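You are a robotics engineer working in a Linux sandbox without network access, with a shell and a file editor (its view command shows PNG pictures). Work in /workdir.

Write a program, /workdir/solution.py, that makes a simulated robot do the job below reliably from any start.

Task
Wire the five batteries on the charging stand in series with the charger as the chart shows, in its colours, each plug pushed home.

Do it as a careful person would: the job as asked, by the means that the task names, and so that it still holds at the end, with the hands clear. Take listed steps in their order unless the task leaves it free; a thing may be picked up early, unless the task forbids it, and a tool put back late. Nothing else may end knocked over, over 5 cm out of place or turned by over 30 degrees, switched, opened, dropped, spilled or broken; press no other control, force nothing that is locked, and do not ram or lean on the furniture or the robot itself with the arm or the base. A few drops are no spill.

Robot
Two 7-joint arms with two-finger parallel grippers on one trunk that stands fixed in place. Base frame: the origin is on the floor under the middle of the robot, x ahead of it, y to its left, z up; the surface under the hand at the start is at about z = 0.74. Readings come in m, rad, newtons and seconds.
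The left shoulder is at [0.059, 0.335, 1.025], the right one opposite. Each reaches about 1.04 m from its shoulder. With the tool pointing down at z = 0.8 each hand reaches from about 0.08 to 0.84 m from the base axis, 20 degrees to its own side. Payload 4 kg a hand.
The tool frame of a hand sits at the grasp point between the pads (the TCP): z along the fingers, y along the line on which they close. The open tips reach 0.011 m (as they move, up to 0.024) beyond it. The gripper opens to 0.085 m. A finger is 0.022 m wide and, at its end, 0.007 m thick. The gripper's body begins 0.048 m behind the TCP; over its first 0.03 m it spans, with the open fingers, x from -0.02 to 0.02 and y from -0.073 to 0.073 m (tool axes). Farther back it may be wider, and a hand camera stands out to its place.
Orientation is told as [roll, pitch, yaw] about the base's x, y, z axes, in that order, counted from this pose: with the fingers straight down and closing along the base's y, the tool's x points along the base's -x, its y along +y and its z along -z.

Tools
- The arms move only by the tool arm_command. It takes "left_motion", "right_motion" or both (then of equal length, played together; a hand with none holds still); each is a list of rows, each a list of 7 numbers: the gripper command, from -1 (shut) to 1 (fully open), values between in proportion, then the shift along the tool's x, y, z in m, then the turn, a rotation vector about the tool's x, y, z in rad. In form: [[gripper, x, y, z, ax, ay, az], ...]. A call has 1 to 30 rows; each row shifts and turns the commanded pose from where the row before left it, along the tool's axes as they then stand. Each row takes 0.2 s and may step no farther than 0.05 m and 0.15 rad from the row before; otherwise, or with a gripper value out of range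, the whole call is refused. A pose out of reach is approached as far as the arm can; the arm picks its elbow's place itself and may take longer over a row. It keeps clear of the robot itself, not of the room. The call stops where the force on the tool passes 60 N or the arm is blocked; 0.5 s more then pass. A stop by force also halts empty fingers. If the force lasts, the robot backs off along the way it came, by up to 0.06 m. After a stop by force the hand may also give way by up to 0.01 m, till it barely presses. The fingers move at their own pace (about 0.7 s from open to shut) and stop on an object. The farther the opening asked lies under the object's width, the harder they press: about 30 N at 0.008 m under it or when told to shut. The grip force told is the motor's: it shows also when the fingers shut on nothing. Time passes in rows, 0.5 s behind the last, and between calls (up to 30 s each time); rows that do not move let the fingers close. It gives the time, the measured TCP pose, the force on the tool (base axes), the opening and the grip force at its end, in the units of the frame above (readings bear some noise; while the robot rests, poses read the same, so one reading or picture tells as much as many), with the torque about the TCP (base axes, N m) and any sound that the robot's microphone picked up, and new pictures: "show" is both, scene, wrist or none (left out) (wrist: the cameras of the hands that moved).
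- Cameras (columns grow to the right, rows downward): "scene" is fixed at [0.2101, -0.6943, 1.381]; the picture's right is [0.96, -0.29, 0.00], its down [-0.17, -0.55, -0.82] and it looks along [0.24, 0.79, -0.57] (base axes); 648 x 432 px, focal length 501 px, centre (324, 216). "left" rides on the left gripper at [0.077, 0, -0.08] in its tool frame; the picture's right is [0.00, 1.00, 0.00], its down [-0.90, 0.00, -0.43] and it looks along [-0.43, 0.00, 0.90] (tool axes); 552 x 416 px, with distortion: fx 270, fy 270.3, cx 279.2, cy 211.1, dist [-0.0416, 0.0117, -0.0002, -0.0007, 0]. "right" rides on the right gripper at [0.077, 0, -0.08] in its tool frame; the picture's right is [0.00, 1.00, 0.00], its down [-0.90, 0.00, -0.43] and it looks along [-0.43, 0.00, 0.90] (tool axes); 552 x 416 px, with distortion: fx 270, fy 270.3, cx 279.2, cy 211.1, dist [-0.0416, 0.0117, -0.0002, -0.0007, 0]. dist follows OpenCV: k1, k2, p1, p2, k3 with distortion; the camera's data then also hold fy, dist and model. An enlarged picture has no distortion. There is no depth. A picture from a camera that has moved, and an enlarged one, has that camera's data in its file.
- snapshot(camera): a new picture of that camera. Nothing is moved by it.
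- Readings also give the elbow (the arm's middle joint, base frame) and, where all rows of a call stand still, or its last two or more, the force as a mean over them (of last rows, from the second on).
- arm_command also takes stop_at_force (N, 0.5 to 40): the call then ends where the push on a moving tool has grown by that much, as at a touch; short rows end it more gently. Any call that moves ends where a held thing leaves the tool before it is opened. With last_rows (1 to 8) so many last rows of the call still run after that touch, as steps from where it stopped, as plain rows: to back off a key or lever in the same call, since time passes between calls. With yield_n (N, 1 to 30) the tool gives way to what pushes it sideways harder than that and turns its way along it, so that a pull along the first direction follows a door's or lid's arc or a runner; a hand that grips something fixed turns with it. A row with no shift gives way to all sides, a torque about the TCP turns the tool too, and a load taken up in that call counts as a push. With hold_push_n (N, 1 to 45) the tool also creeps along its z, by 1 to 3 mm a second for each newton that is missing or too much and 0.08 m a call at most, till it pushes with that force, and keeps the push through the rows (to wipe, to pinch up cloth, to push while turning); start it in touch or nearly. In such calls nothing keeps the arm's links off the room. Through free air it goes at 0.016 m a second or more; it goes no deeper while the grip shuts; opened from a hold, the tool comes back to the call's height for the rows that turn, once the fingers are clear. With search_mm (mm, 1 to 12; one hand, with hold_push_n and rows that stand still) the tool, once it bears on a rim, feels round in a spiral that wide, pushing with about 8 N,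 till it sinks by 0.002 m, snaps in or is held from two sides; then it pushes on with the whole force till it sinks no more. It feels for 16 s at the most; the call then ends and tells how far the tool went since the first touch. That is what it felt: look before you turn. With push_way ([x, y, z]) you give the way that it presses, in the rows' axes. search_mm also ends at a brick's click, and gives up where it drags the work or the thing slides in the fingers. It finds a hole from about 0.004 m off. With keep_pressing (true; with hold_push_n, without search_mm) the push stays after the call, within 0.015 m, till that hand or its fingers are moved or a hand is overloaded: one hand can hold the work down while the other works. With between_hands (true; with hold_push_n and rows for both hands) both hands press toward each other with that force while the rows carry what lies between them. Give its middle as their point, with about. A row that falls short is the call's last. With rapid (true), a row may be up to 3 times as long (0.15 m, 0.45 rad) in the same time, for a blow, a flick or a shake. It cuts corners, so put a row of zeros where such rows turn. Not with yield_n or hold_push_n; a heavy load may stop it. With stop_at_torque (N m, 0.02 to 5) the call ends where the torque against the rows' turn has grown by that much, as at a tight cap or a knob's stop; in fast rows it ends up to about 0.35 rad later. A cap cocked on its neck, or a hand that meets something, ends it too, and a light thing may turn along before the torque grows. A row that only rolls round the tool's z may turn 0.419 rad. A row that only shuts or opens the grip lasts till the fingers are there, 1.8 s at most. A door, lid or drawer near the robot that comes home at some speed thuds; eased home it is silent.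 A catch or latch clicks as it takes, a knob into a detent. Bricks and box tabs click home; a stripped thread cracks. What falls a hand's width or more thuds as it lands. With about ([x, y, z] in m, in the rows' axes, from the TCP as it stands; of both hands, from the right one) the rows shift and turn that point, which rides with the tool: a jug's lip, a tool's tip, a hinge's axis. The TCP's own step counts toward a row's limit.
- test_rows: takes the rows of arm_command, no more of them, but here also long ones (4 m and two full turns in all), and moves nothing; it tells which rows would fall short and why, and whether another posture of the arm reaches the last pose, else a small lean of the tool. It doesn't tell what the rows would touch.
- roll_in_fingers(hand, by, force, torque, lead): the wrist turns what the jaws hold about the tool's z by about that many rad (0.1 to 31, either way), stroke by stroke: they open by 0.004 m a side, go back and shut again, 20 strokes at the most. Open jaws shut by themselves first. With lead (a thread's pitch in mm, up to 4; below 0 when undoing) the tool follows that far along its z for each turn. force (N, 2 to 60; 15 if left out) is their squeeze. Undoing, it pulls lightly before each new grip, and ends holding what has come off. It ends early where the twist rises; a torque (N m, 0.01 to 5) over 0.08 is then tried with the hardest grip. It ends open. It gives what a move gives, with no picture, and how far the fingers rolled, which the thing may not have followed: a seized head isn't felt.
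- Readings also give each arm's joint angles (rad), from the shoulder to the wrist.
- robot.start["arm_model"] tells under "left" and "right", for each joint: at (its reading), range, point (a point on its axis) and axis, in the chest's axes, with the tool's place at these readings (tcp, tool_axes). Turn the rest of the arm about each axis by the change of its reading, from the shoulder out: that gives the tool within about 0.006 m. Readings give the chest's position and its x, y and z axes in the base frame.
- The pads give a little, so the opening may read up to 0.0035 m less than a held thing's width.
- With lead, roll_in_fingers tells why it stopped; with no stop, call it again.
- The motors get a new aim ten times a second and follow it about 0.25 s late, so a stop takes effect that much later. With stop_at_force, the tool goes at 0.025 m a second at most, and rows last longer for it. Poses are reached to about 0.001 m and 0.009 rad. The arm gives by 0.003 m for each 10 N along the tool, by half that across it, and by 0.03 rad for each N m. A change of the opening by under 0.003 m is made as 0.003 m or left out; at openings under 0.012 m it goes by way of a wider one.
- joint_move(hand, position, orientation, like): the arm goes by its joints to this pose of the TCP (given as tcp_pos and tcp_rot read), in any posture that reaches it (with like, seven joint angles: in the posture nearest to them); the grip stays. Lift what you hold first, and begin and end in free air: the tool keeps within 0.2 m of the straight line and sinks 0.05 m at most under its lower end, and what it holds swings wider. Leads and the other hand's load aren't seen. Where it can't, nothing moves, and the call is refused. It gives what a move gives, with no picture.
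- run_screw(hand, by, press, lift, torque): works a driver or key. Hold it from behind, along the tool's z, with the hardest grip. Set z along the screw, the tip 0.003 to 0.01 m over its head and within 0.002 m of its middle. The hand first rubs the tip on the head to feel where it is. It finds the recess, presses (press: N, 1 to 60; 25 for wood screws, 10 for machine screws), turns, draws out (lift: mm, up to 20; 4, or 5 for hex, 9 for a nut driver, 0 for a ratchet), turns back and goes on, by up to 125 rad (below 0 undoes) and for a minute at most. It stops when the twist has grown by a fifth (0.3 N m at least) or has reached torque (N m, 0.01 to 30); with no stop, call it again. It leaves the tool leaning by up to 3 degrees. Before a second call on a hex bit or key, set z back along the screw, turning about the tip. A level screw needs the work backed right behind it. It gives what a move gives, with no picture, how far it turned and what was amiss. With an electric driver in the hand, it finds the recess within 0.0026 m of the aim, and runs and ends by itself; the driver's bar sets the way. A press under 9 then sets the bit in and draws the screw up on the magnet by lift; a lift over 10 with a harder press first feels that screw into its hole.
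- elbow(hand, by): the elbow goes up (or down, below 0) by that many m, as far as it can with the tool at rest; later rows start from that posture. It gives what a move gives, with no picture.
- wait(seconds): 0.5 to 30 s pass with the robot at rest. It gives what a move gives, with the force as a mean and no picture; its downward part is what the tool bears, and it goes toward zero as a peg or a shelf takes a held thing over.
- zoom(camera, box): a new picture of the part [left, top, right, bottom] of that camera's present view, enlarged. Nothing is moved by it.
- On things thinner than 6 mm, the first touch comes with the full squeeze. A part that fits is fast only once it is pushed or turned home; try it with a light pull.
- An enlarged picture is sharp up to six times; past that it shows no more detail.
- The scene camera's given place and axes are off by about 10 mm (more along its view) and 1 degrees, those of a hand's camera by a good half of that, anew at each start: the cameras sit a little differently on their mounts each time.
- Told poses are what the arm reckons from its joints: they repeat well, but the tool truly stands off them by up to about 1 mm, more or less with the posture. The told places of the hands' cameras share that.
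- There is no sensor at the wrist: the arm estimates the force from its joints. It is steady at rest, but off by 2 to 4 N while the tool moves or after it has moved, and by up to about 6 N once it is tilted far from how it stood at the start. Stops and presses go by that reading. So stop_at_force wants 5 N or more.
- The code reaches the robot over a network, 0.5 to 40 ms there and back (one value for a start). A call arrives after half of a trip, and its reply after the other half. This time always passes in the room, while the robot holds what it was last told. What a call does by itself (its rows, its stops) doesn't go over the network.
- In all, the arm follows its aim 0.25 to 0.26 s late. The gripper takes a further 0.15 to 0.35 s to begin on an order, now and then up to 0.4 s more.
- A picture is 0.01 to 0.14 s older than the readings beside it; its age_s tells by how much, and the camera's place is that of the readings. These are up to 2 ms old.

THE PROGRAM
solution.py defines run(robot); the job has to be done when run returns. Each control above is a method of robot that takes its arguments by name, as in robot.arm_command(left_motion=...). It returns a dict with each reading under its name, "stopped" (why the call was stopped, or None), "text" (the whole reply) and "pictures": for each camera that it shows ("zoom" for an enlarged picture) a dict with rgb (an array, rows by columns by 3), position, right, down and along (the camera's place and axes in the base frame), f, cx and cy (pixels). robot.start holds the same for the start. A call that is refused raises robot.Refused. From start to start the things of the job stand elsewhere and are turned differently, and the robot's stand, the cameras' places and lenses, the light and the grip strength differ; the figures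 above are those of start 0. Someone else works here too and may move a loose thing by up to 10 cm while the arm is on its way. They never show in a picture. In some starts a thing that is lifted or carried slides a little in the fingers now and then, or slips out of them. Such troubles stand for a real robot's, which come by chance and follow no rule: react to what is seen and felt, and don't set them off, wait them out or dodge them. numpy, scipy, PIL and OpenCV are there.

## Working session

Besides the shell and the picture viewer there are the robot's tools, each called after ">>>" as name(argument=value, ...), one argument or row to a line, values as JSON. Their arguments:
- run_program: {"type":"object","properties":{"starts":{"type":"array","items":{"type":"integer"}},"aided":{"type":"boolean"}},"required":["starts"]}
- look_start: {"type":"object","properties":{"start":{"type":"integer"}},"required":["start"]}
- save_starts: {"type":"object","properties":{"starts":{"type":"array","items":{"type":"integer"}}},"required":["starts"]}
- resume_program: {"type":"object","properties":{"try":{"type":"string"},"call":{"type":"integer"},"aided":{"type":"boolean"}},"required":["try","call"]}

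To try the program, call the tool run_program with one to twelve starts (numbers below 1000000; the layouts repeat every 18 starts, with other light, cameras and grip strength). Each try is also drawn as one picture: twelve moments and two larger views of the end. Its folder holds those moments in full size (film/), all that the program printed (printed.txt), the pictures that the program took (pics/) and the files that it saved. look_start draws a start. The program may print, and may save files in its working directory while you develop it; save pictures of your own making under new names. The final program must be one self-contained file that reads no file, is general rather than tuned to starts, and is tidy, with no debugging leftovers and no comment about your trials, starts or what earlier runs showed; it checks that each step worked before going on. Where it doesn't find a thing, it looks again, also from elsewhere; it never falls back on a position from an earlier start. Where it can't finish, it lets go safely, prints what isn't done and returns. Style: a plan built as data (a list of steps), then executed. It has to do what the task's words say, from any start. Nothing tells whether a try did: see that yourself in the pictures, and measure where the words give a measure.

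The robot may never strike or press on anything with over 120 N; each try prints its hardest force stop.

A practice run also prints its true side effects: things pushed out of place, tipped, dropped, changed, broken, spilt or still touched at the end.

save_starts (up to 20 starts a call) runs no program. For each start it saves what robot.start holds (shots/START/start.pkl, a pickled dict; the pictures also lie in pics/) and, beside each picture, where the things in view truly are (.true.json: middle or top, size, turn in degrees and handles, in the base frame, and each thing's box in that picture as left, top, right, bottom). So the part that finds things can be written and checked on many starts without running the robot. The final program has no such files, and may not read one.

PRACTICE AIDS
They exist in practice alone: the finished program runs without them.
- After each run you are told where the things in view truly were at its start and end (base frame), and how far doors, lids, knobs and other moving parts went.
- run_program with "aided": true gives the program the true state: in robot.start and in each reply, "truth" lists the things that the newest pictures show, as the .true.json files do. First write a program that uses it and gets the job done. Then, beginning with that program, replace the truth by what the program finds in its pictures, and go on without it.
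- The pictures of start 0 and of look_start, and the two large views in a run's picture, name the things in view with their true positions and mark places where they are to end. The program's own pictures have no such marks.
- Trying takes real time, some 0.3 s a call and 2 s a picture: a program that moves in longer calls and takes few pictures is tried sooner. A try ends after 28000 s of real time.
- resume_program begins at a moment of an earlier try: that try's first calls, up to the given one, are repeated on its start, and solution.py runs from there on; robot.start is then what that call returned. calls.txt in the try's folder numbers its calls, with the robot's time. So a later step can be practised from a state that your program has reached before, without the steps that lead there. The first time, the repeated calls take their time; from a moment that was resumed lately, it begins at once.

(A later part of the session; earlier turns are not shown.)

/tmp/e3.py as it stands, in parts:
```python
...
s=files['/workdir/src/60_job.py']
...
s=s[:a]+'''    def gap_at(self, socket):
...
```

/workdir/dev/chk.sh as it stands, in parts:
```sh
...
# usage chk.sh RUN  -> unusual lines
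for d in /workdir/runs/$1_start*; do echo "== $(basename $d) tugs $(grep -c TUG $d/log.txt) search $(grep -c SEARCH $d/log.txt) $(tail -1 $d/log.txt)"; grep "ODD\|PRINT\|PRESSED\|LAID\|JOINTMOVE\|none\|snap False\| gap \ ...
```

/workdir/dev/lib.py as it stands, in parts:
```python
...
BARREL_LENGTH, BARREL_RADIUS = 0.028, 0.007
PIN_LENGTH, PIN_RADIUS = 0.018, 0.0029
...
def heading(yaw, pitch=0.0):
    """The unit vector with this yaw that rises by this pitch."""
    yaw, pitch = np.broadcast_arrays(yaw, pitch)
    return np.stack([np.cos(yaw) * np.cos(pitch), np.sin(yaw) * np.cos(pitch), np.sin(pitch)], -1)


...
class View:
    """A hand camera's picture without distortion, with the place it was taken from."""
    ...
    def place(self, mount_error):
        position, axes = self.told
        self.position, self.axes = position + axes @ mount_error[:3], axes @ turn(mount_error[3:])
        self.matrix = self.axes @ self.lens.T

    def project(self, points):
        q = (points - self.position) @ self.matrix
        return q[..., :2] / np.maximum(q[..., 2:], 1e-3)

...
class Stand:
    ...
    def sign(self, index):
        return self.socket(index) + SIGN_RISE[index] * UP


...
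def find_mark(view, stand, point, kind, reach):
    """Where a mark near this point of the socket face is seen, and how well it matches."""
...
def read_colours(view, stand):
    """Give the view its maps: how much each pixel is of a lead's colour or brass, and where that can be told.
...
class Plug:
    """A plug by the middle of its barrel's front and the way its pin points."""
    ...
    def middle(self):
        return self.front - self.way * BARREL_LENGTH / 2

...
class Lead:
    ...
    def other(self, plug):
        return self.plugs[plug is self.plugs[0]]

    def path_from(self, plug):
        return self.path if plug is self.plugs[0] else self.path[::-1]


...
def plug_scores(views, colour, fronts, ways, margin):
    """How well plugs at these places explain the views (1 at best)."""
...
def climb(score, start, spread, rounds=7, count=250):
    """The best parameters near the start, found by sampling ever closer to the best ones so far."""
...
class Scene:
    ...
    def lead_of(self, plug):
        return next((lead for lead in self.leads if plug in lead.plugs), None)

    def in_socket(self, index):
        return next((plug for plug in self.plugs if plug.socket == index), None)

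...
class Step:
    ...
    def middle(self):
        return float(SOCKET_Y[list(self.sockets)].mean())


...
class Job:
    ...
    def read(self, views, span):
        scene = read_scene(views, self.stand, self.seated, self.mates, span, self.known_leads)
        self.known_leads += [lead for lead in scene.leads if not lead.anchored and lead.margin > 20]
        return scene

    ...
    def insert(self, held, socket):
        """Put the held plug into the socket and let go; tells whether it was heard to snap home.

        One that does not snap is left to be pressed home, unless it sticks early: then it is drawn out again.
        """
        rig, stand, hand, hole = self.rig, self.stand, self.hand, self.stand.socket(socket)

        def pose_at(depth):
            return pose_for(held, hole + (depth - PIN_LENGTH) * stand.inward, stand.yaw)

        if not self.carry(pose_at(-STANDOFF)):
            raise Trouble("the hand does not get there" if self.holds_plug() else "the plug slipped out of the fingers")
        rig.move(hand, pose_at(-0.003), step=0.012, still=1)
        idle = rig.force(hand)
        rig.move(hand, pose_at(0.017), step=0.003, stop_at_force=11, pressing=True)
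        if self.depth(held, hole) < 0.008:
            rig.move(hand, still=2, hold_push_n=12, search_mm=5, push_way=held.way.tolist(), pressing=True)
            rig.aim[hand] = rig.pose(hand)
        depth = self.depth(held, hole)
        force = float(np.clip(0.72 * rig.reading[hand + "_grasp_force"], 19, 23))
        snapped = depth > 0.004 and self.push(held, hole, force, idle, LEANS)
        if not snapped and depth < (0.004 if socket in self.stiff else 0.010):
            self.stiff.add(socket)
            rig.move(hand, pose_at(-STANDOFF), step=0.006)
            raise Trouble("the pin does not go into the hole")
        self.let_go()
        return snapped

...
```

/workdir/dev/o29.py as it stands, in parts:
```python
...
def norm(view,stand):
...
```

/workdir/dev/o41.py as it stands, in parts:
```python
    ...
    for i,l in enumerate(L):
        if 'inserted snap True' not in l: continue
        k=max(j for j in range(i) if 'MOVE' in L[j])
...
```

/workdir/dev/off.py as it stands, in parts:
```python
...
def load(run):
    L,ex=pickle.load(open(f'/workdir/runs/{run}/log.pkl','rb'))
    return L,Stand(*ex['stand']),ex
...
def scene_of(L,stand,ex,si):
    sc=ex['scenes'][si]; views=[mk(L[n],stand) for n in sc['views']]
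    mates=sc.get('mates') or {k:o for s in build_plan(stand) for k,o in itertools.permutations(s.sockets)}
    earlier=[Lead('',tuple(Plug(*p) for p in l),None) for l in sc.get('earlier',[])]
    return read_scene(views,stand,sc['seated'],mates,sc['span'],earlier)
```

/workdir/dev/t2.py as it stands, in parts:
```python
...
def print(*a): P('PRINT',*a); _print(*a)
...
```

View /workdir/pics/m.png

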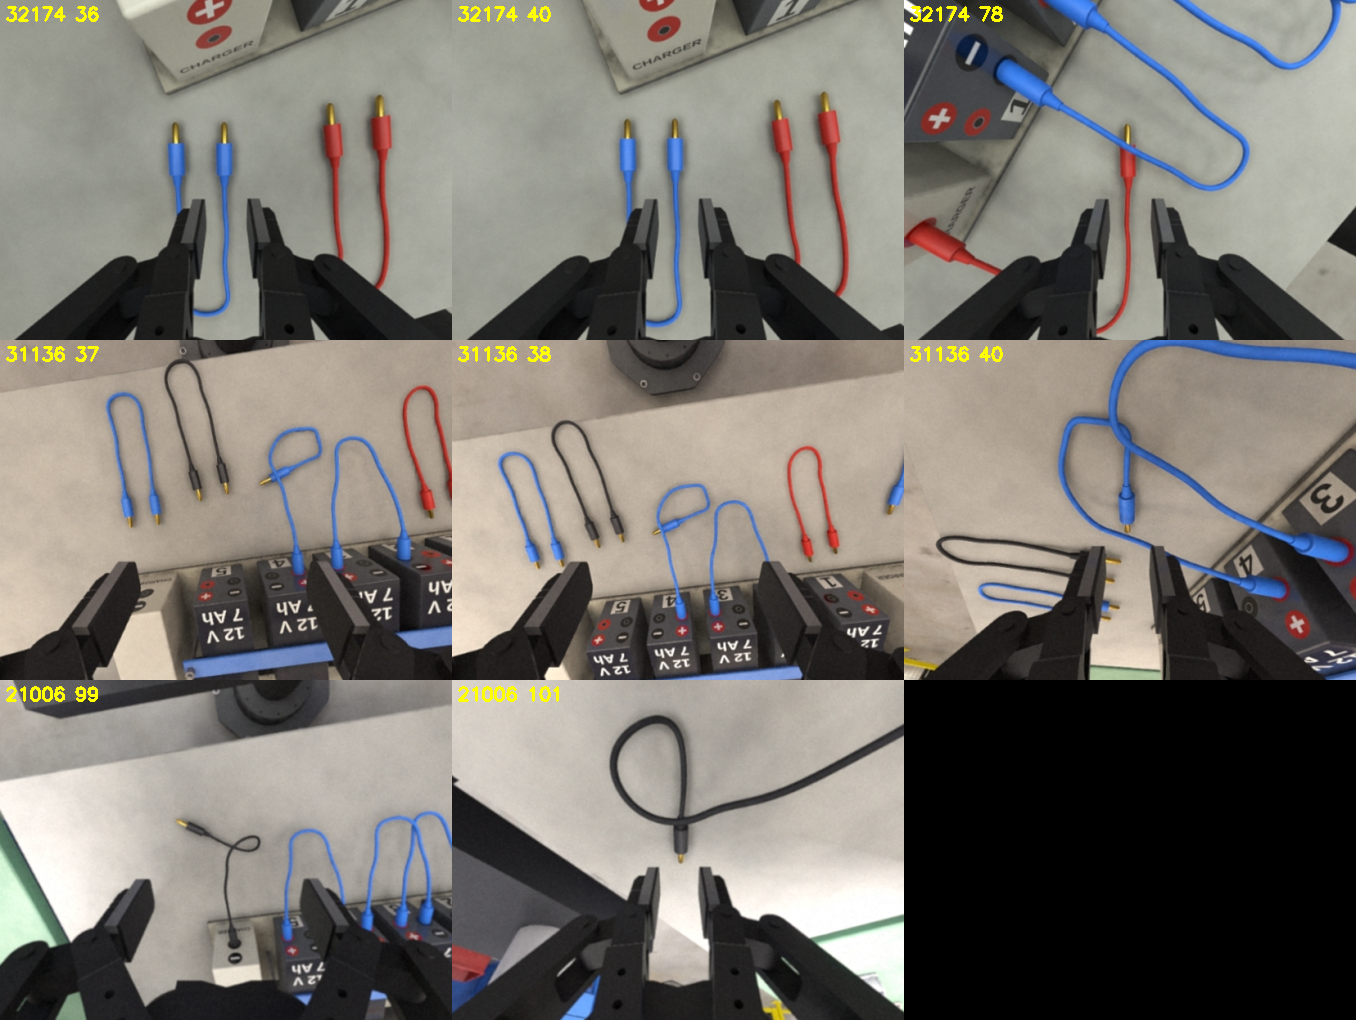

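```bash
cd /workdir; cat dev/off.py; grep "again\|stand" runs/029_start32174/log.txt | cut -c1-100; python3 - <<'EOF'
exec(open('/workdir/dev/off.py').read())
L,stand,ex=load('029_start32174')
print(ex['mount'])
for n,c,fr,yaw in [(36,'blue',(0.631,0.285,0.748),-20),(40,'blue',(0.631,0.285,0.748),-20),(78,'red',(0.605,0.146,0.748),-55)]:
    view=read_colours(View(*L[n]['args']),stand); plug=Plug(c,np.array(fr),heading(np.radians(yaw)))
    for z in (plug.middle[2],0.747):
        def score(trials):
            ways = heading(trials[:, 2], plug.pitch)
            fronts = np.c_[trials[:, :2], np.full(len(trials), z)] + ways * BARREL_LENGTH / 2
            shifts = np.linalg.norm(trials[:, :2] - plug.middle[:2], axis=1)
            return plug_scores([view], plug.colour, fronts, ways, 0.0014) - 8 * shifts
        best, value = climb(score, [*plug.middle[:2], plug.yaw], [0.0015, 0.0015, 0.05])
        print(n,z,(best[:2]-plug.middle[:2])*1e3,value,best[:2])
EOF
```

```text
import sys,pickle,time,json,glob; sys.path.insert(0,'/workdir/dev')
exec(''.join(open(f).read() for f in sorted(glob.glob('/workdir/src/*.py'))))
np.set_printoptions(precision=4,suppress=True,linewidth=170)
def load(run):
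    L,ex=pickle.load(open(f'/workdir/runs/{run}/log.pkl','rb'))
    return L,Stand(*ex['stand']),ex
def mk(l,stand): return read_colours(View(*l['args']),stand)
BGR={'red':(255,160,0),'blue':(0,255,255),'black':(255,0,255)}
def draw(v,plugs=(),paths=(),s=1):
    im=cv2.resize(v.rgb,None,fx=s,fy=s,interpolation=cv2.INTER_CUBIC)
    P=lambda p:((v.project(np.array(p))+.5)*s-.5).round().astype(np.int32)
    for i,p in enumerate(paths): cv2.polylines(im,[P(p)],False,[(0,255,0),(255,255,0),(255,0,255),(255,255,255),(255,128,0),(0,0,0)][i%6],1)
    for p in plugs:
        a=unit(np.cross(p.way,p.front-v.position))
        out=[p.front+p.way*x+a*y for x,y in[(-.038,.003),(-.028,.004),(-.028,.007),(0,.007),(0,.003),(.015,.003),(.018,.001),(.018,-.001),(.015,-.003),(0,-.003),(0,-.007),(-.028,-.007),(-.028,-.004),(-.038,-.003)]]
        cv2.polylines(im,[P(out)],True,BGR[p.colour],1)
        cv2.putText(im,'%.2f'%p.score,tuple(map(int,P(p.front+p.way*.03))),0,.4,(0,0,0),1)
    return im
def grid(ims,cols,f='/workdir/pics/m.png'):
    h=max(i.shape[0] for i in ims);w=max(i.shape[1] for i in ims)
    M=np.zeros((h*((len(ims)+cols-1)//cols),w*cols,3),np.uint8)
    for k,i in enumerate(ims): M[k//cols*h:k//cols*h+i.shape[0],k%cols*w:k%cols*w+i.shape[1]]=i
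    cv2.imwrite(f,M[...,::-1])
def showmaps(v):
    m=v.maps; im=np.dstack([m['red'][...,0]+m['red'][...,1],m['black'][...,0]+m['red'][...,1],m['blue'][...,0]])
    im+=.15*(1-m['red'][...,3:])+.15*(1-m['black'][...,3:])
    return (np.clip(im,0,1)*255).astype(np.uint8)

def scene_of(L,stand,ex,si):
    sc=ex['scenes'][si]; views=[mk(L[n],stand) for n in sc['views']]
    mates=sc.get('mates') or {k:o for s in build_plan(stand) for k,o in itertools.permutations(s.sockets)}
    earlier=[Lead('',tuple(Plug(*p) for p in l),None) for l in sc.get('earlier',[])]
    return read_scene(views,stand,sc['seated'],mates,sc['span'],earlier)
[  32s c24 v11] stand [ 0.6899 -0.0111  0.8024] 0.0001
[  86s c45 v21] again [-0.7  4.5  0. ] 0.02 0.73
[ 145s c70 v25] again [0.9 0.9 0. ] 0.01 0.82
[ 183s c94 v29] again [0.9 1.  0. ] 0.01 0.79
[ 229s c120 v33] again [1.  0.2 0. ] 0.00 0.89
[ 272s c145 v37] PRINT The blue plug for plus of battery 2: the plug is no longer where it was seen.
[ 292s c153 v41] PRINT The blue plug for plus of battery 2: the plug is no longer where it was seen.
[ 349s c175 v48] again [-1.5  4.1  0. ] -0.00 0.70
[ 395s c202 v52] again [2.2 1.4 0. ] 0.01 0.81
[ 440s c231 v56] again [-0.8  0.4  0. ] 0.01 0.88
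[ 486s c256 v60] again [ 0.3 -0.8  0. ] -0.01 0.87
[ 556s c295 v67] again [-0.7  0.1  0. ] 0.01 0.78
[ 594s c319 v71] again [ 0.1 -0.6  0. ] -0.00 0.85
[ 634s c344 v75] again [-0.7  2.8  0. ] -0.01 0.82
[ 672s c369 v79] PRINT The red plug for plus of battery 1: the plug is no longer where it was seen. 
[ 726s c392 v86] again [0.  4.5 0. ] -0.01 0.82
{'left': array([ 0.0008, -0.0002, -0.0054, -0.006 , -0.0068,  0.0145]), 'right': array([-0.0032,  0.0058,  0.0052, -0.0021, -0.0083, -0.0047])}
36 0.748 [2.5985 5.3908] 0.8606103739560356 [0.6204 0.2952]
36 0.747 [2.5981 5.4315] 0.8595317604122411 [0.6204 0.2952]
40 0.748 [2.934  5.4781] 0.8579559254825482 [0.6208 0.2953]
40 0.747 [2.9419 5.4951] 0.8571482079319984 [0.6208 0.2953]
78 0.748 [3.8705 3.5334] 0.7698201715370881 [0.6008 0.161 ]
78 0.747 [3.9369 3.6406] 0.7676178318943818 [0.6009 0.1611]
```

```bash
cd /workdir; cat src/30_stand.py | sed -n 14,152p
```

```text
    @property
    def inward(self):
        return heading(self.yaw)

    @property
    def left(self):
        return self.axes[:, 1]

    @property
    def table(self):
        return self.middle[2] - SOCKET_HEIGHT

    def at(self, inward, left, height):
        """A point given from the table's top under the middle of the row."""
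        return self.middle + self.axes @ np.array([inward, left, height - SOCKET_HEIGHT])

    def local(self, points):
        return (points - self.middle) @ self.axes + SOCKET_HEIGHT * UP

    def socket(self, index):
        return self.at(0.0, SOCKET_Y[index], SOCKET_HEIGHT)

    def sign(self, index):
        return self.socket(index) + SIGN_RISE[index] * UP


MARK_GRAIN = 0.00025


def mark_template(kind):
    """The look of a plus or a minus sign."""
    across, down = np.meshgrid(*[np.arange(-32, 33) * MARK_GRAIN] * 2)
    shape = (abs(across) < 0.006) & (abs(down) < 0.0015)
    shape = shape | shape.T if kind == "plus" else shape[4:-4]
    return cv2.GaussianBlur(shape.astype(np.float32), (0, 0), 1.5)


def find_mark(view, stand, point, kind, reach):
    """Where a mark near this point of the socket face is seen, and how well it matches."""
    if not view.shows(point, 12):
        return point, 0.0
    template, margin = mark_template(kind), int(reach / MARK_GRAIN)
    down, across = [(np.arange(n + 2 * margin) - n // 2 - margin) * MARK_GRAIN for n in template.shape]
    patch = view.sample(view.rgb, point + across[None, :, None] * stand.left + down[:, None, None] * UP)
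    match = cv2.matchTemplate(patch[..., 1].astype(np.float32), template, cv2.TM_CCOEFF_NORMED)
    row, column = np.unravel_index(match.argmax(), match.shape)
    if not (0 < row < 2 * margin and 0 < column < 2 * margin):
        return point, 0.0

    def peak(a, b, c):
        return (a - c) / min(2 * (a - 2 * b + c), -1e-9)

    rise = row - margin + peak(*match[row - 1:row + 2, column])
    side = column - margin + peak(*match[row, column - 1:column + 2])
    return point + MARK_GRAIN * (side * stand.left + rise * UP), float(match[row, column])


def spot_stand(view):
    """The stand's rough place and polarity from its red sockets and the red signs over them, or None."""
    rgb = cv2.GaussianBlur(view.rgb.astype(np.float32), (0, 0), 0.7)
    rgb = rgb / np.median(rgb[:150].reshape(-1, 3), axis=0)
    red = (rgb[..., 0] - rgb[..., 1]) / (rgb[..., 0] + rgb[..., 1] + 0.1) > 0.13
    _, _, stats, centres = cv2.connectedComponentsWithStats(red.astype(np.uint8))
    centres = centres[(stats[:, 4] >= 10) & (stats[:, 2:4].max(1) < 36)]
    level = TABLE_Z + SOCKET_HEIGHT
    low, high = view.on_level(centres, level), view.on_level(centres, level + SIGN_RISE[1])
    columns = low[np.linalg.norm(low[:, None, :2] - high[None, :, :2], axis=2).min(1, initial=1.0) < 0.012]
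    guesses = []
    for (first, last), index in itertools.product(itertools.permutations(columns, 2), (9, 10)):
        span, yaw = SOCKET_Y[0] - SOCKET_Y[index], np.arctan2(last[0] - first[0], first[1] - last[1])
        if abs(yaw) < 0.6 and abs(np.linalg.norm(last - first) / span - 1) < 0.15:
            places = first + np.outer(SOCKET_Y[0] - SOCKET_Y, last - first) / span
            gaps = np.linalg.norm(places[:, None] - columns, axis=2).min(1)
            plus = [True] + [bool(gaps[k] < gaps[k + 1 if k % 2 else k - 1]) for k in range(1, 11)] + [False]
            if gaps[plus].max() < 0.012:
                guesses.append((gaps[plus].sum(), Stand(places.mean(0), yaw, plus)))
    return min(guesses, key=lambda g: g[0])[1] if guesses else None


def fit_stand(stand, views):
    """The stand's pose and both cameras' mounts, fitted to the signs in the views; None if these do not fit."""
    state = np.r_[np.zeros(12), stand.middle, stand.yaw]
    first_guess, slack = state.copy(), np.r_[([0.02] * 3 + [0.03] * 3) * 2, 1.0, 1.0, 0.001, 1.0]

    def apply(state):
        for view in views:
            view.place(state[6 * HANDS.index(view.hand):][:6])
        return Stand(state[12:15].copy(), state[15], stand.plus)

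    def misfit(state):
        fitted = apply(state)
        return np.concatenate([view.project(fitted.sign(k)) - pixel for view, k, pixel in seen]
                              + [(state - first_guess) / slack])

    for reach in (0.028, 0.016, 0.008, 0.004):
        fitted, seen = apply(state), []
        for view, k in itertools.product(views, range(12)):
            point, match = find_mark(view, fitted, fitted.sign(k), "plus" if stand.plus[k] else "minus", reach)
            if match > 0.8:
                seen.append((view, k, view.project(point)))
        result = least_squares(misfit, state, loss="soft_l1", f_scale=0.4, x_scale=0.002)
        state = result.x
    enough = all(sum(view.hand == hand for view, _, _ in seen) >= 18 for hand in HANDS)
    if not enough or len({k for _, k, _ in seen}) < 12 or np.median(abs(result.fun)) > 0.8:
        return None
    return apply(state), dict(zip(HANDS, state[:12].reshape(2, 6)))


def calibration_views(rig, stand):
    """Views of the stand's signs with each hand's camera, from several sides."""
    views = []
    for hand in HANDS:
        for left, tilt, yaw, spin in [(0.0, 0.55, 0.0, 0.0), (0.12, 0.45, -0.4, 0.0), (0.15, 0.15, 0.0, 0.0),
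                                      (0.15, 0.40, 0.0, -0.7), (0.15, 0.45, 0.6, 0.0)]:
            axes = tool_axes(tilt, stand.yaw + SIDE[hand] * yaw) @ turn([0.0, 0.0, SIDE[hand] * spin])
            rig.move(hand, looking_at(stand.at(0.0, SIDE[hand] * left, 0.085), 0.26, axes), width=FULL_OPENING, still=3)
            views.append(rig.view(hand))
        if hand == "left":
            rig.park(hand)
    return views


def find_stand(rig):
    """Find the stand, read its polarity and calibrate the hand cameras on it."""
    for x, y, z, tilt in [(0.41, 0.008, 1.04, 0.42), (0.50, 0.0, 1.00, 0.40), (0.41, 0.02, 1.00, 0.40),
                          (0.40, 0.10, 1.06, 0.25), (0.42, -0.08, 1.04, 0.35)]:
        rig.park("right")
        if rig.contorted("left"):
            rig.park("left")
        rig.move("left", (np.array([x, y, z]), tool_axes(tilt, 0.0)), width=FULL_OPENING, still=2)
        first = rig.view("left")
        rough = spot_stand(first)
        fit = rough and fit_stand(rough, [first] + calibration_views(rig, rough))
        if fit:
            stand, rig.mount_error = fit
            return stand
    raise Trouble("the charging stand was not found")
```

```bash
cd /workdir; cat > dev/o42.py <<'EOF'
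import glob,re,sys,numpy as np
np.set_printoptions(precision=1,suppress=True,linewidth=170)
A=[]
for f in sorted(sum([glob.glob(f'/workdir/runs/{r}_start*/log.txt') for r in sys.argv[1:]],[])):
    R={}
    for l in open(f):
        m=re.search(r'MOVE \S+ (\w+)\((\S+),(\S+),(\S+) y(\S+) p(\S+) s(\S+)\) -> (\d+) (\w+) cov (\S+) tilt (\S+) back (\S+) w (\S+) sh (\S+) rev (\d)',l)
        if m: cur=m.groups()
        a=re.search(r'again \[ *(\S+) +(\S+)',l)
        if a:
            y=np.radians(float(cur[4])); d=np.array([float(a[1]),float(a[2])])
            R.setdefault((cur[8][0],cur[14]),[]).append([d@[np.cos(y),np.sin(y)],d@[-np.sin(y),np.cos(y)]]); A.append([int(cur[14]),*R[cur[8][0],cur[14]][-1]])
    print(f.split('/')[-2][2:],{k[0]+k[1]:np.mean(v,0).round(1).tolist() for k,v in sorted(R.items()) if k[1]=='1'},'NOLONGER',open(f).read().count('no longer'))
A=np.array(A)
for r in (0,1): print(r,(A[:,0]==r).sum(),A[A[:,0]==r,1:].mean(0),A[A[:,0]==r,1:].std(0))
EOF
python3 dev/o42.py 026 027 028 029 | grep -v "{} NOLONGER 0"
```

```text
6_start14125 {'r1': [0.6, 0.8]} NOLONGER 0
6_start15134 {'l1': [0.8, -1.9]} NOLONGER 0
6_start16143 {'r1': [1.7, -1.7]} NOLONGER 0
6_start17152 {'l1': [1.0, -1.3], 'r1': [0.7, -0.3]} NOLONGER 3
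6_start18161 {'l1': [-0.2, -0.2]} NOLONGER 0
6_start20002 {'r1': [0.0, -0.6]} NOLONGER 0
6_start20016 {'l1': [0.3, -1.3]} NOLONGER 0
6_start21006 {'l1': [-0.3, -0.1]} NOLONGER 0
6_start22016 {'l1': [0.4, 1.2], 'r1': [1.6, -0.5]} NOLONGER 0
6_start23018 {'l1': [-1.7, 1.2]} NOLONGER 0
7_start30006 {'l1': [0.8, -0.8]} NOLONGER 0
7_start30024 {'l1': [1.0, 0.2], 'r1': [0.9, 0.8]} NOLONGER 0
7_start30046 {'l1': [0.1, -0.5]} NOLONGER 0
7_start30091 {'l1': [-0.5, 0.7], 'r1': [-0.6, 1.5]} NOLONGER 0
7_start30112 {'l1': [-0.3, -2.2], 'r1': [-0.1, 0.8]} NOLONGER 0
7_start30115 {'l1': [0.9, 0.7], 'r1': [-0.2, -0.8]} NOLONGER 0
7_start30135 {'l1': [0.2, 0.2]} NOLONGER 0
7_start30155 {'l1': [-0.1, -0.8], 'r1': [0.3, -0.1]} NOLONGER 0
7_start30175 {'l1': [-0.6, 1.1]} NOLONGER 0
7_start30194 {'l1': [-0.3, -1.4]} NOLONGER 0
7_start30213 {'l1': [-1.8, 2.2]} NOLONGER 0
8_start30091 {'l1': [-0.1, 0.4]} NOLONGER 0
8_start31009 {'l1': [0.0, -0.9]} NOLONGER 0
8_start31014 {'l1': [0.6, -1.7]} NOLONGER 0
8_start31052 {'r1': [0.0, -1.5]} NOLONGER 0
8_start31074 {'l1': [0.3, 1.1]} NOLONGER 0
8_start31115 {'l1': [1.0, -0.0]} NOLONGER 0
8_start31136 {'l1': [0.7, -1.1]} NOLONGER 0
8_start31155 {'r1': [0.6, 1.0]} NOLONGER 0
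9_start32004 {'l1': [0.8, -1.6], 'r1': [1.0, 1.5]} NOLONGER 0
9_start32024 {'l1': [1.1, -1.6], 'r1': [-0.6, 0.7]} NOLONGER 0
9_start32044 {'l1': [0.6, -0.8]} NOLONGER 0
9_start32071 {'r1': [0.0, -0.1]} NOLONGER 0
9_start32090 {'l1': [1.4, -0.5]} NOLONGER 0
9_start32095 {'l1': [-1.5, 0.7], 'r1': [0.3, -1.1]} NOLONGER 0
9_start32115 {'l1': [-0.1, -0.2]} NOLONGER 0
9_start32135 {'l1': [0.6, -1.4], 'r1': [0.7, -0.0]} NOLONGER 0
9_start32154 {'l1': [0.6, 1.5]} NOLONGER 0
9_start32174 {} NOLONGER 3
9_start32218 {'l1': [-0.8, 1.0], 'r1': [0.5, 0.2]} NOLONGER 0
0 538 [0.3 0.1] [0.8 0.7]
1 56 [ 0.3 -0.2] [0.7 1. ]
```

```bash
cd /workdir; grep "MOVE\|again \[\|SEARCH" runs/029_start32174/log.txt | cut -c1-130; python3 - <<'EOF'
exec(open('/workdir/dev/off.py').read())
L,stand,ex=load('029_start32174')
print([ (i,l['args'][1][0]) for i,l in enumerate(L[:24])])
for n in range(11):
    v=View(*L[n]['args']); v.place(ex['mount'][v.hand]); r=[]
    for k in range(12):
        p,m=find_mark(v,stand,stand.sign(k),'plus' if stand.plus[k] else 'minus',0.004)
        if m>0.8: r.append((k,*(v.project(p)-v.project(stand.sign(k))).round(1).tolist()))
    print(n,v.hand,r)
truth=np.array([[0.602,0.197],[0.593,0.156],[0.636,0.33],[0.621,0.291],[0.619,0.054],[0.594,0.02],[0.602,-0.073],[0.616,-0.113],[0.635,-0.335],[0.64,-0.377]])
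sc=scene_of(L,stand,ex,0)
for p in sc.plugs:
    d=p.middle[:2]-truth; k=np.linalg.norm(d,axis=1).argmin(); print(p.colour,truth[k],d[k]*1e3,p.score)
EOF
```

```text
[  74s c43 v20] MOVE 1.3s blu(0.602,0.012,0.748 y-36 p0 s0.87) -> 6 left cov None tilt 0.42 back 0.017 w 0.024 sh 0.0000 rev 0 dir
[  86s c45 v21] again [-0.7  4.5  0. ] 0.02 0.73
[ 122s c56 v21] SEARCH time: 122.5 / left_tcp_pos: [0.6599, -0.0264, 0.8222] / left_tcp_rot: [-0.044, -0.377, 0.021] / left_ft_for
[ 134s c68 v24] MOVE 0.4s blu(0.651,0.065,0.748 y33 p0 s0.82) -> 4 left cov None tilt 0.30 back 0.017 w 0.024 sh 0.0000 rev 0 dir 
[ 145s c70 v25] again [0.9 0.9 0. ] 0.01 0.82
[ 172s c92 v28] MOVE 0.9s blu(0.610,-0.072,0.748 y19 p0 s0.85) -> 5 left cov None tilt 0.30 back 0.017 w 0.024 sh 0.0000 rev 0 dir
[ 183s c94 v29] again [0.9 1.  0. ] 0.01 0.79
[ 214s c117 v32] MOVE 0.3s blu(0.630,-0.115,0.748 y-45 p0 s0.87) -> 7 right cov 0.165 tilt 0.30 back 0.017 w 0.024 sh 0.0000 rev 0
[ 229s c120 v33] again [1.  0.2 0. ] 0.00 0.89
[ 261s c143 v36] MOVE 0.5s blu(0.631,0.285,0.748 y-20 p0 s0.85) -> 3 left cov None tilt 0.30 back 0.017 w 0.024 sh 0.0000 rev 1 di
[ 281s c151 v40] MOVE 0.5s blu(0.631,0.285,0.748 y-20 p0 s0.84) -> 3 left cov None tilt 0.42 back 0.021 w 0.024 sh 0.0000 rev 1 di
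[ 340s c173 v47] MOVE 0.6s blu(0.602,0.255,0.748 y-21 p0 s0.88) -> 3 left cov None tilt 0.42 back 0.017 w 0.024 sh 0.0000 rev 0 di
[ 349s c175 v48] again [-1.5  4.1  0. ] -0.00 0.70
[ 385s c200 v51] MOVE 0.5s blu(0.592,0.258,0.748 y60 p-6 s0.87) -> 2 left cov None tilt 0.19 back 0.017 w 0.024 sh 0.0000 rev 0 di
[ 395s c202 v52] again [2.2 1.4 0. ] 0.01 0.81
[ 432s c229 v55] MOVE 0.5s blu(0.645,-0.335,0.748 y6 p0 s0.88) -> 8 right cov None tilt 0.30 back 0.017 w 0.024 sh 0.0000 rev 0 di
[ 440s c231 v56] again [-0.8  0.4  0. ] 0.01 0.88
[ 478s c254 v59] MOVE 0.3s blu(0.595,-0.276,0.748 y-60 p0 s0.93) -> 10 right cov None tilt 0.30 back 0.017 w 0.024 sh 0.0000 rev 0
[ 486s c256 v60] again [ 0.3 -0.8  0. ] -0.01 0.87
[ 550s c293 v66] MOVE 0.6s bla(0.541,-0.206,0.748 y22 p0 s0.85) -> 9 right cov None tilt 0.30 back 0.017 w 0.024 sh 0.0000 rev 0 d
[ 556s c295 v67] again [-0.7  0.1  0. ] 0.01 0.78
[ 588s c317 v70] MOVE 0.3s bla(0.580,-0.296,0.748 y-67 p0 s0.94) -> 11 right cov None tilt 0.30 back 0.017 w 0.024 sh 0.0000 rev 0
[ 594s c319 v71] again [ 0.1 -0.6  0. ] -0.00 0.85
[ 627s c342 v74] MOVE 0.6s red(0.611,0.193,0.748 y-11 p0 s0.88) -> 0 left cov None tilt 0.30 back 0.017 w 0.024 sh 0.0000 rev 0 di
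[ 634s c344 v75] again [-0.7  2.8  0. ] -0.01 0.82
[ 664s c367 v78] MOVE 0.3s red(0.605,0.146,0.748 y-55 p0 s0.81) -> 1 left cov 0.0 tilt 0.29 back 0.017 w 0.024 sh 0.0000 rev 1 dir
[ 715s c389 v85] MOVE 0.3s red(0.481,0.158,0.748 y-104 p0 s0.93) -> 1 left cov None tilt 0.30 back 0.017 w 0.024 sh 0.0000 rev 0 d
[ 726s c392 v86] again [0.  4.5 0. ] -0.01 0.82
[(0, 'l'), (1, 'l'), (2, 'l'), (3, 'l'), (4, 'l'), (5, 'l'), (6, 'r'), (7, 'r'), (8, 'r'), (9, 'r'), (10, 'r'), (11, 'r'), (12, 'r'), (13, 'r'), (14, 'l'), (15, 'l'), (16, 'l'), (17, 'l'), (18, 'l'), (19, 'l'), (20, 'l'), (21, 'l'), (22, 'l'), (23, 'l')]
0 left [(0, -0.5, -0.2), (1, -0.2, -0.2), (2, -0.4, 0.0), (3, -0.3, -0.0), (4, -0.3, 0.0), (5, -0.1, 0.2), (6, -0.3, 0.1), (7, -0.4, 0.4), (8, -0.5, 0.4), (9, -0.6, 0.5), (10, -0.6, 0.5)]
1 left [(1, 0.8, -0.0), (2, 0.8, -0.0), (3, 0.8, 0.0), (4, 0.8, 0.1), (5, 0.7, 0.2), (6, 0.7, 0.2), (7, 0.6, 0.2), (8, 0.4, 0.3), (9, 0.3, 0.3), (10, 0.3, 0.2)]
2 left [(0, 1.1, -2.5), (1, 1.4, -2.1), (2, 1.3, -1.9), (3, 1.1, -1.6), (4, 0.9, -1.4), (5, 0.7, -1.2), (6, 0.6, -1.0), (7, 0.4, -0.7), (8, 0.4, -0.7), (9, 0.2, -0.5), (10, -0.0, -0.4), (11, 0.1, -0.2)]
3 left [(0, -0.4, -1.2), (1, 0.1, -1.1), (2, 0.0, -1.1), (3, -0.1, -0.9), (4, -0.3, -1.0), (5, -0.5, -0.8), (6, -0.7, -0.8), (7, -1.0, -0.7)]
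4 left [(0, -0.5, 1.1), (1, -0.3, 1.3), (2, -0.3, 1.3), (3, -0.3, 1.5), (4, -0.2, 1.5), (5, -0.0, 1.7), (6, 0.1, 1.9), (7, 0.5, 2.2)]
5 left [(0, -0.8, 0.4), (1, -0.6, 0.4), (2, -0.4, 0.4), (3, -0.6, 0.3), (4, -0.6, 0.3), (5, -0.6, 0.1), (6, -0.5, 0.1)]
6 right [(1, -0.2, -0.0), (2, -0.2, -0.1), (3, -0.2, 0.0), (4, -0.3, -0.1), (5, -0.3, -0.1), (6, -0.3, -0.1), (7, -0.5, -0.0), (8, -0.6, -0.1), (9, -0.7, 0.0), (10, -0.8, -0.0)]
7 right [(1, 0.6, -0.2), (2, 0.6, -0.3), (3, 0.6, -0.2), (4, 0.6, -0.3), (5, 0.6, -0.3), (6, 0.5, -0.4), (7, 0.4, -0.4), (8, 0.4, -0.5), (9, 0.1, -0.6), (10, 0.1, -0.7), (11, 0.7, -0.6)]
8 right [(4, 0.1, -0.1), (5, -0.0, -0.1), (6, 0.0, -0.1), (7, -0.1, -0.2), (8, -0.0, -0.1), (9, -0.2, -0.3), (10, -0.2, -0.2), (11, 0.1, -0.1)]
9 right [(4, -0.1, 0.6), (5, -0.1, 0.6), (6, -0.1, 0.5), (7, 0.0, 0.5), (8, -0.0, 0.5), (9, 0.0, 0.5), (10, 0.0, 0.5)]
10 right [(5, 0.1, 0.3), (6, 0.1, 0.3), (7, 0.0, 0.3), (8, -0.0, 0.3), (9, -0.1, 0.4), (10, -0.2, 0.3), (11, 0.2, 0.3)]
blue [ 0.602 -0.073] [-4.6298 -3.325 ] 0.9134247311623345
blue [ 0.64  -0.377] [-3.8336 -1.2451] 0.9049981322755007
red [0.602 0.197] [-4.362  -0.8074] 0.9028854044260456
blue [0.619 0.054] [-3.6388 -0.189 ] 0.9006034989733771
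red [0.593 0.156] [-3.8686 -0.9131] 0.9004515408311399
blue [0.594 0.02 ] [-3.453   0.0591] 0.8972808037696761
blue [ 0.635 -0.335] [-4.3054 -1.6781] 0.8869980950226555
blue [ 0.616 -0.113] [-4.1866 -2.4068] 0.8838417614023497
blue [0.621 0.291] [-4.1245 -0.4033] 0.8527580772365506
black [ 0.616 -0.113] [ 14.7797 -53.3092] 0.8543979144195553
black [ 0.616 -0.113] [ 14.8574 -95.0478] 0.86174272116386
blue [0.636 0.33 ] [-4.2351 -0.0742] 0.8345193797470273
```

```bash
cd /workdir; mkdir -p dev/cache; cat > dev/o43.py <<'EOF'
# cache replayed scenes (without views): o43.py RUN_startK ...
import os; os.environ['OMP_NUM_THREADS']='1'
exec(open('/workdir/dev/off.py').read())
import re
cv2.setNumThreads(1)
for run in sys.argv[1:]:
    out=f'/workdir/dev/cache/{run}.pkl'
    if os.path.exists(out): continue
    try: L,stand,ex=load(run)
    except KeyError: continue
    log=open(f'/workdir/runs/{run}/log.txt').read().split('\n'); res=[]
    for si in range(1,len(ex['scenes'])):
        i=[i for i,l in enumerate(log) if f' scene{si} ' in l][0]; old=log[i+1]
        m=re.search(r'\((-?[\d.]+),(-?[\d.]+).*-> (\d+)',old)
        if not m: continue
        s=ex['scenes'][si]; k=int(m[3])
        if s['mates'][k] not in s['seated']: continue
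        sc=scene_of(L,stand,ex,si); sc.views=[]
        j=i+2
        while j<len(log) and ' scene' not in log[j]: j+=1
        res.append(dict(run=run,si=si,socket=k,scene=sc,old=old,after=log[i+2:j],seated=s['seated'],mates=s['mates']))
    pickle.dump(res,open(out,'wb'))
EOF
ls runs | grep "^02[6-9]_start" | sort -r > /tmp/rl; (awk 'NR%2==0' /tmp/rl | xargs python3 dev/o43.py > /tmp/a.log 2>&1 &); awk 'NR%2==1' /tmp/rl | xargs python3 dev/o43.py; sleep 30; ls dev/cache | wc -l; cat /tmp/a.log
```

```text
Still running in the background as job /tmp/bash_jobs.1000/ed9698966607 (pid 9832).
```

```bash
cd /workdir; ls dev/cache | wc -l; wc -l /tmp/rl; cat /tmp/a.log
```

```text
46
48 /tmp/rl
```

```bash
cd /workdir; cat > dev/o44.py <<'EOF'
exec(open('/workdir/dev/off.py').read())
import re
n=0
for f in sorted(glob.glob('/workdir/dev/cache/*.pkl')):
    for r in pickle.load(open(f,'rb')):
        sc=r['scene']; first=sc.in_socket(r['mates'][r['socket']]); lead=sc.lead_of(first)
        if not lead or 'MOVE' not in r['old']: continue
        n+=1
        plug=lead.other(first); path=lead.path_from(plug)
        s=np.arange(PIN_LENGTH,-0.036,-0.003); body=plug.front+s[:,None]*plug.way
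        own=np.vstack([path[10:],first.front-np.arange(0.035,0,-0.005)[:,None]*first.way]); off=own[None]-body[:,None]
        d=np.where(off[...,2]>0.004,np.linalg.norm(off[...,:2],axis=2),1); i,j=np.unravel_index(d.argmin(),d.shape)
        # own crossing further along
        o2=path[None]-path[:,None]; far=np.arange(len(path))[None]-np.arange(len(path))[:,None]>8
        cross=(np.linalg.norm(o2[...,:2],axis=2)<0.005)&far
        res='\n'.join(r['after']); out='snap' if 'snap True' in res else 'NOSNAP' if 'not snap' in res or 'snap False' in res else 'laid' if 'LAID' in res else 'other'
        if d.min()<0.025 or out=='NOSNAP' or cross.any():
            m=re.search(r'y(\S+) p.* -> (\d+) (\w).* cov (\S+) tilt (\S+) back (\S+) .*rev (\d) dir (\d) cost (\S+) ?(.*)',r['old']).groups()
            print(r['run'][2:].replace('_start',':'),r['si'],'d %4.0f at s %3.0f h %2.0f j %d'%(d.min()*1e3,s[i]*1e3,off[i,j,2]*1e3,j+10),'X%d'%np.argwhere(cross)[0][0] if cross.any() else '','y',m[0],'->',m[1],'cov',m[3][:5],'rev',m[6],'c',m[8],m[9],out,'S' if 'SEARCH' in res else '')
print(n)
EOF
python3 dev/o44.py
```

```text
6:21006 24 d   38 at s -33 h 55 j 36 X6 y -124 -> 9 cov None rev 0 c -0.05  NOSNAP 
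6:21006 27 d    1 at s  -9 h 65 j 40  y 20 -> 9 cov None rev 0 c 0.17  snap 
6:22016 2 d   49 at s -33 h 25 j 10 X13 y -75 -> 6 cov None rev 0 c -0.01  snap 
6:22016 8 d   45 at s -33 h 27 j 10 X13 y -100 -> 10 cov None rev 0 c 0.09  snap 
7:30006 10 d   53 at s -33 h 16 j 10 X16 y 112 -> 9 cov 0.0 rev 0 c 0.37 DRAW [ 0.0095 -0.0231] snap 
7:30072 4 d   49 at s -33 h 24 j 10 X16 y -84 -> 7 cov None rev 0 c -0.02  snap 
7:30091 7 d   84 at s -33 h 26 j 40  y 109 -> 5 cov None rev 0 c 0.06  NOSNAP S
7:30091 8 d    1 at s -21 h 40 j 16 X0 y -41 -> 5 cov None rev 0 c 3.70  laid 
7:30091 10 d    1 at s -21 h 45 j 18 X0 y -42 -> 5 cov None rev 0 c 3.52  laid 
7:30091 11 d    1 at s -18 h 43 j 17 X0 y -40 -> 5 cov None rev 0 c 3.76  laid 
7:30091 12 d    1 at s -12 h 47 j 19 X0 y -42 -> 5 cov None rev 0 c 3.69  laid 
7:30091 13 d    1 at s  -9 h 45 j 20 X0 y -43 -> 5 cov None rev 0 c 3.71  laid 
7:30091 14 d    1 at s -15 h 45 j 19 X2 y -40 -> 5 cov None rev 0 c 3.72  laid 
7:30091 15 d    2 at s -15 h 46 j 19 X1 y -42 -> 5 cov None rev 0 c 3.78  laid 
7:30091 16 d    1 at s  -9 h 44 j 19 X0 y -43 -> 5 cov None rev 0 c 3.70  laid 
7:30091 17 d    1 at s  -9 h 43 j 20 X0 y -43 -> 5 cov None rev 0 c 3.72  laid 
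7:30091 18 d    2 at s -12 h 46 j 20 X1 y -42 -> 5 cov None rev 0 c 3.78  laid 
7:30091 35 d    1 at s -27 h 48 j 16 X0 y -48 -> 5 cov 0.23 rev 0 c 4.66  laid 
7:30091 36 d    1 at s -30 h 37 j 15 X0 y -33 -> 5 cov 0.235 rev 0 c 10.38  laid 
7:30091 37 d    1 at s -30 h 27 j 13 X0 y -31 -> 5 cov 0.23 rev 0 c 9.83  NOSNAP 
8:31014 10 d   48 at s -33 h 22 j 10 X17 y 119 -> 9 cov 0.0 rev 0 c 0.31 DRAW [ 0.0124 -0.0217] snap 
8:31052 12 d   47 at s -33 h 41 j 52 X10 y -101 -> 10 cov None rev 0 c 1.63  snap S
8:31136 7 d    1 at s  -3 h 26 j 40  y -71 -> 5 cov None rev 0 c 0.06  NOSNAP S
8:31136 10 d    0 at s  -9 h 37 j 19 X0 y 55 -> 5 cov 0.015 rev 0 c 4.08 DRAW [-0.0233 -0.0091] laid 
8:31136 13 d    1 at s  -9 h 29 j 19  y 103 -> 5 cov None rev 0 c 3.70  other 
8:31136 15 d    0 at s -12 h 37 j 17 X0 y 83 -> 5 cov None rev 0 c 3.68  laid 
8:31136 18 d    1 at s  -3 h 19 j 21  y 148 -> 5 cov None rev 0 c 0.36  snap S
9:32004 13 d   34 at s -33 h 43 j 46 X7 y -80 -> 11 cov None rev 0 c 3.08  laid 
9:32004 14 d   47 at s -33 h 16 j 10 X14 y -35 -> 11 cov None rev 0 c -0.03  snap 
9:32024 2 d   38 at s -33 h 28 j 10 X13 y -14 -> 4 cov None rev 0 c 0.23  other 
9:32024 13 d   47 at s -33 h 39 j 49 X9 y -101 -> 10 cov None rev 0 c 1.33  other 
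9:32024 14 d   46 at s -33 h 27 j 10 X10 y -101 -> 10 cov None rev 0 c 0.41  snap 
9:32090 7 d    1 at s   9 h 41 j 48  y -62 -> 5 cov 0.075 rev 0 c 3.26  NOSNAP 
311
```

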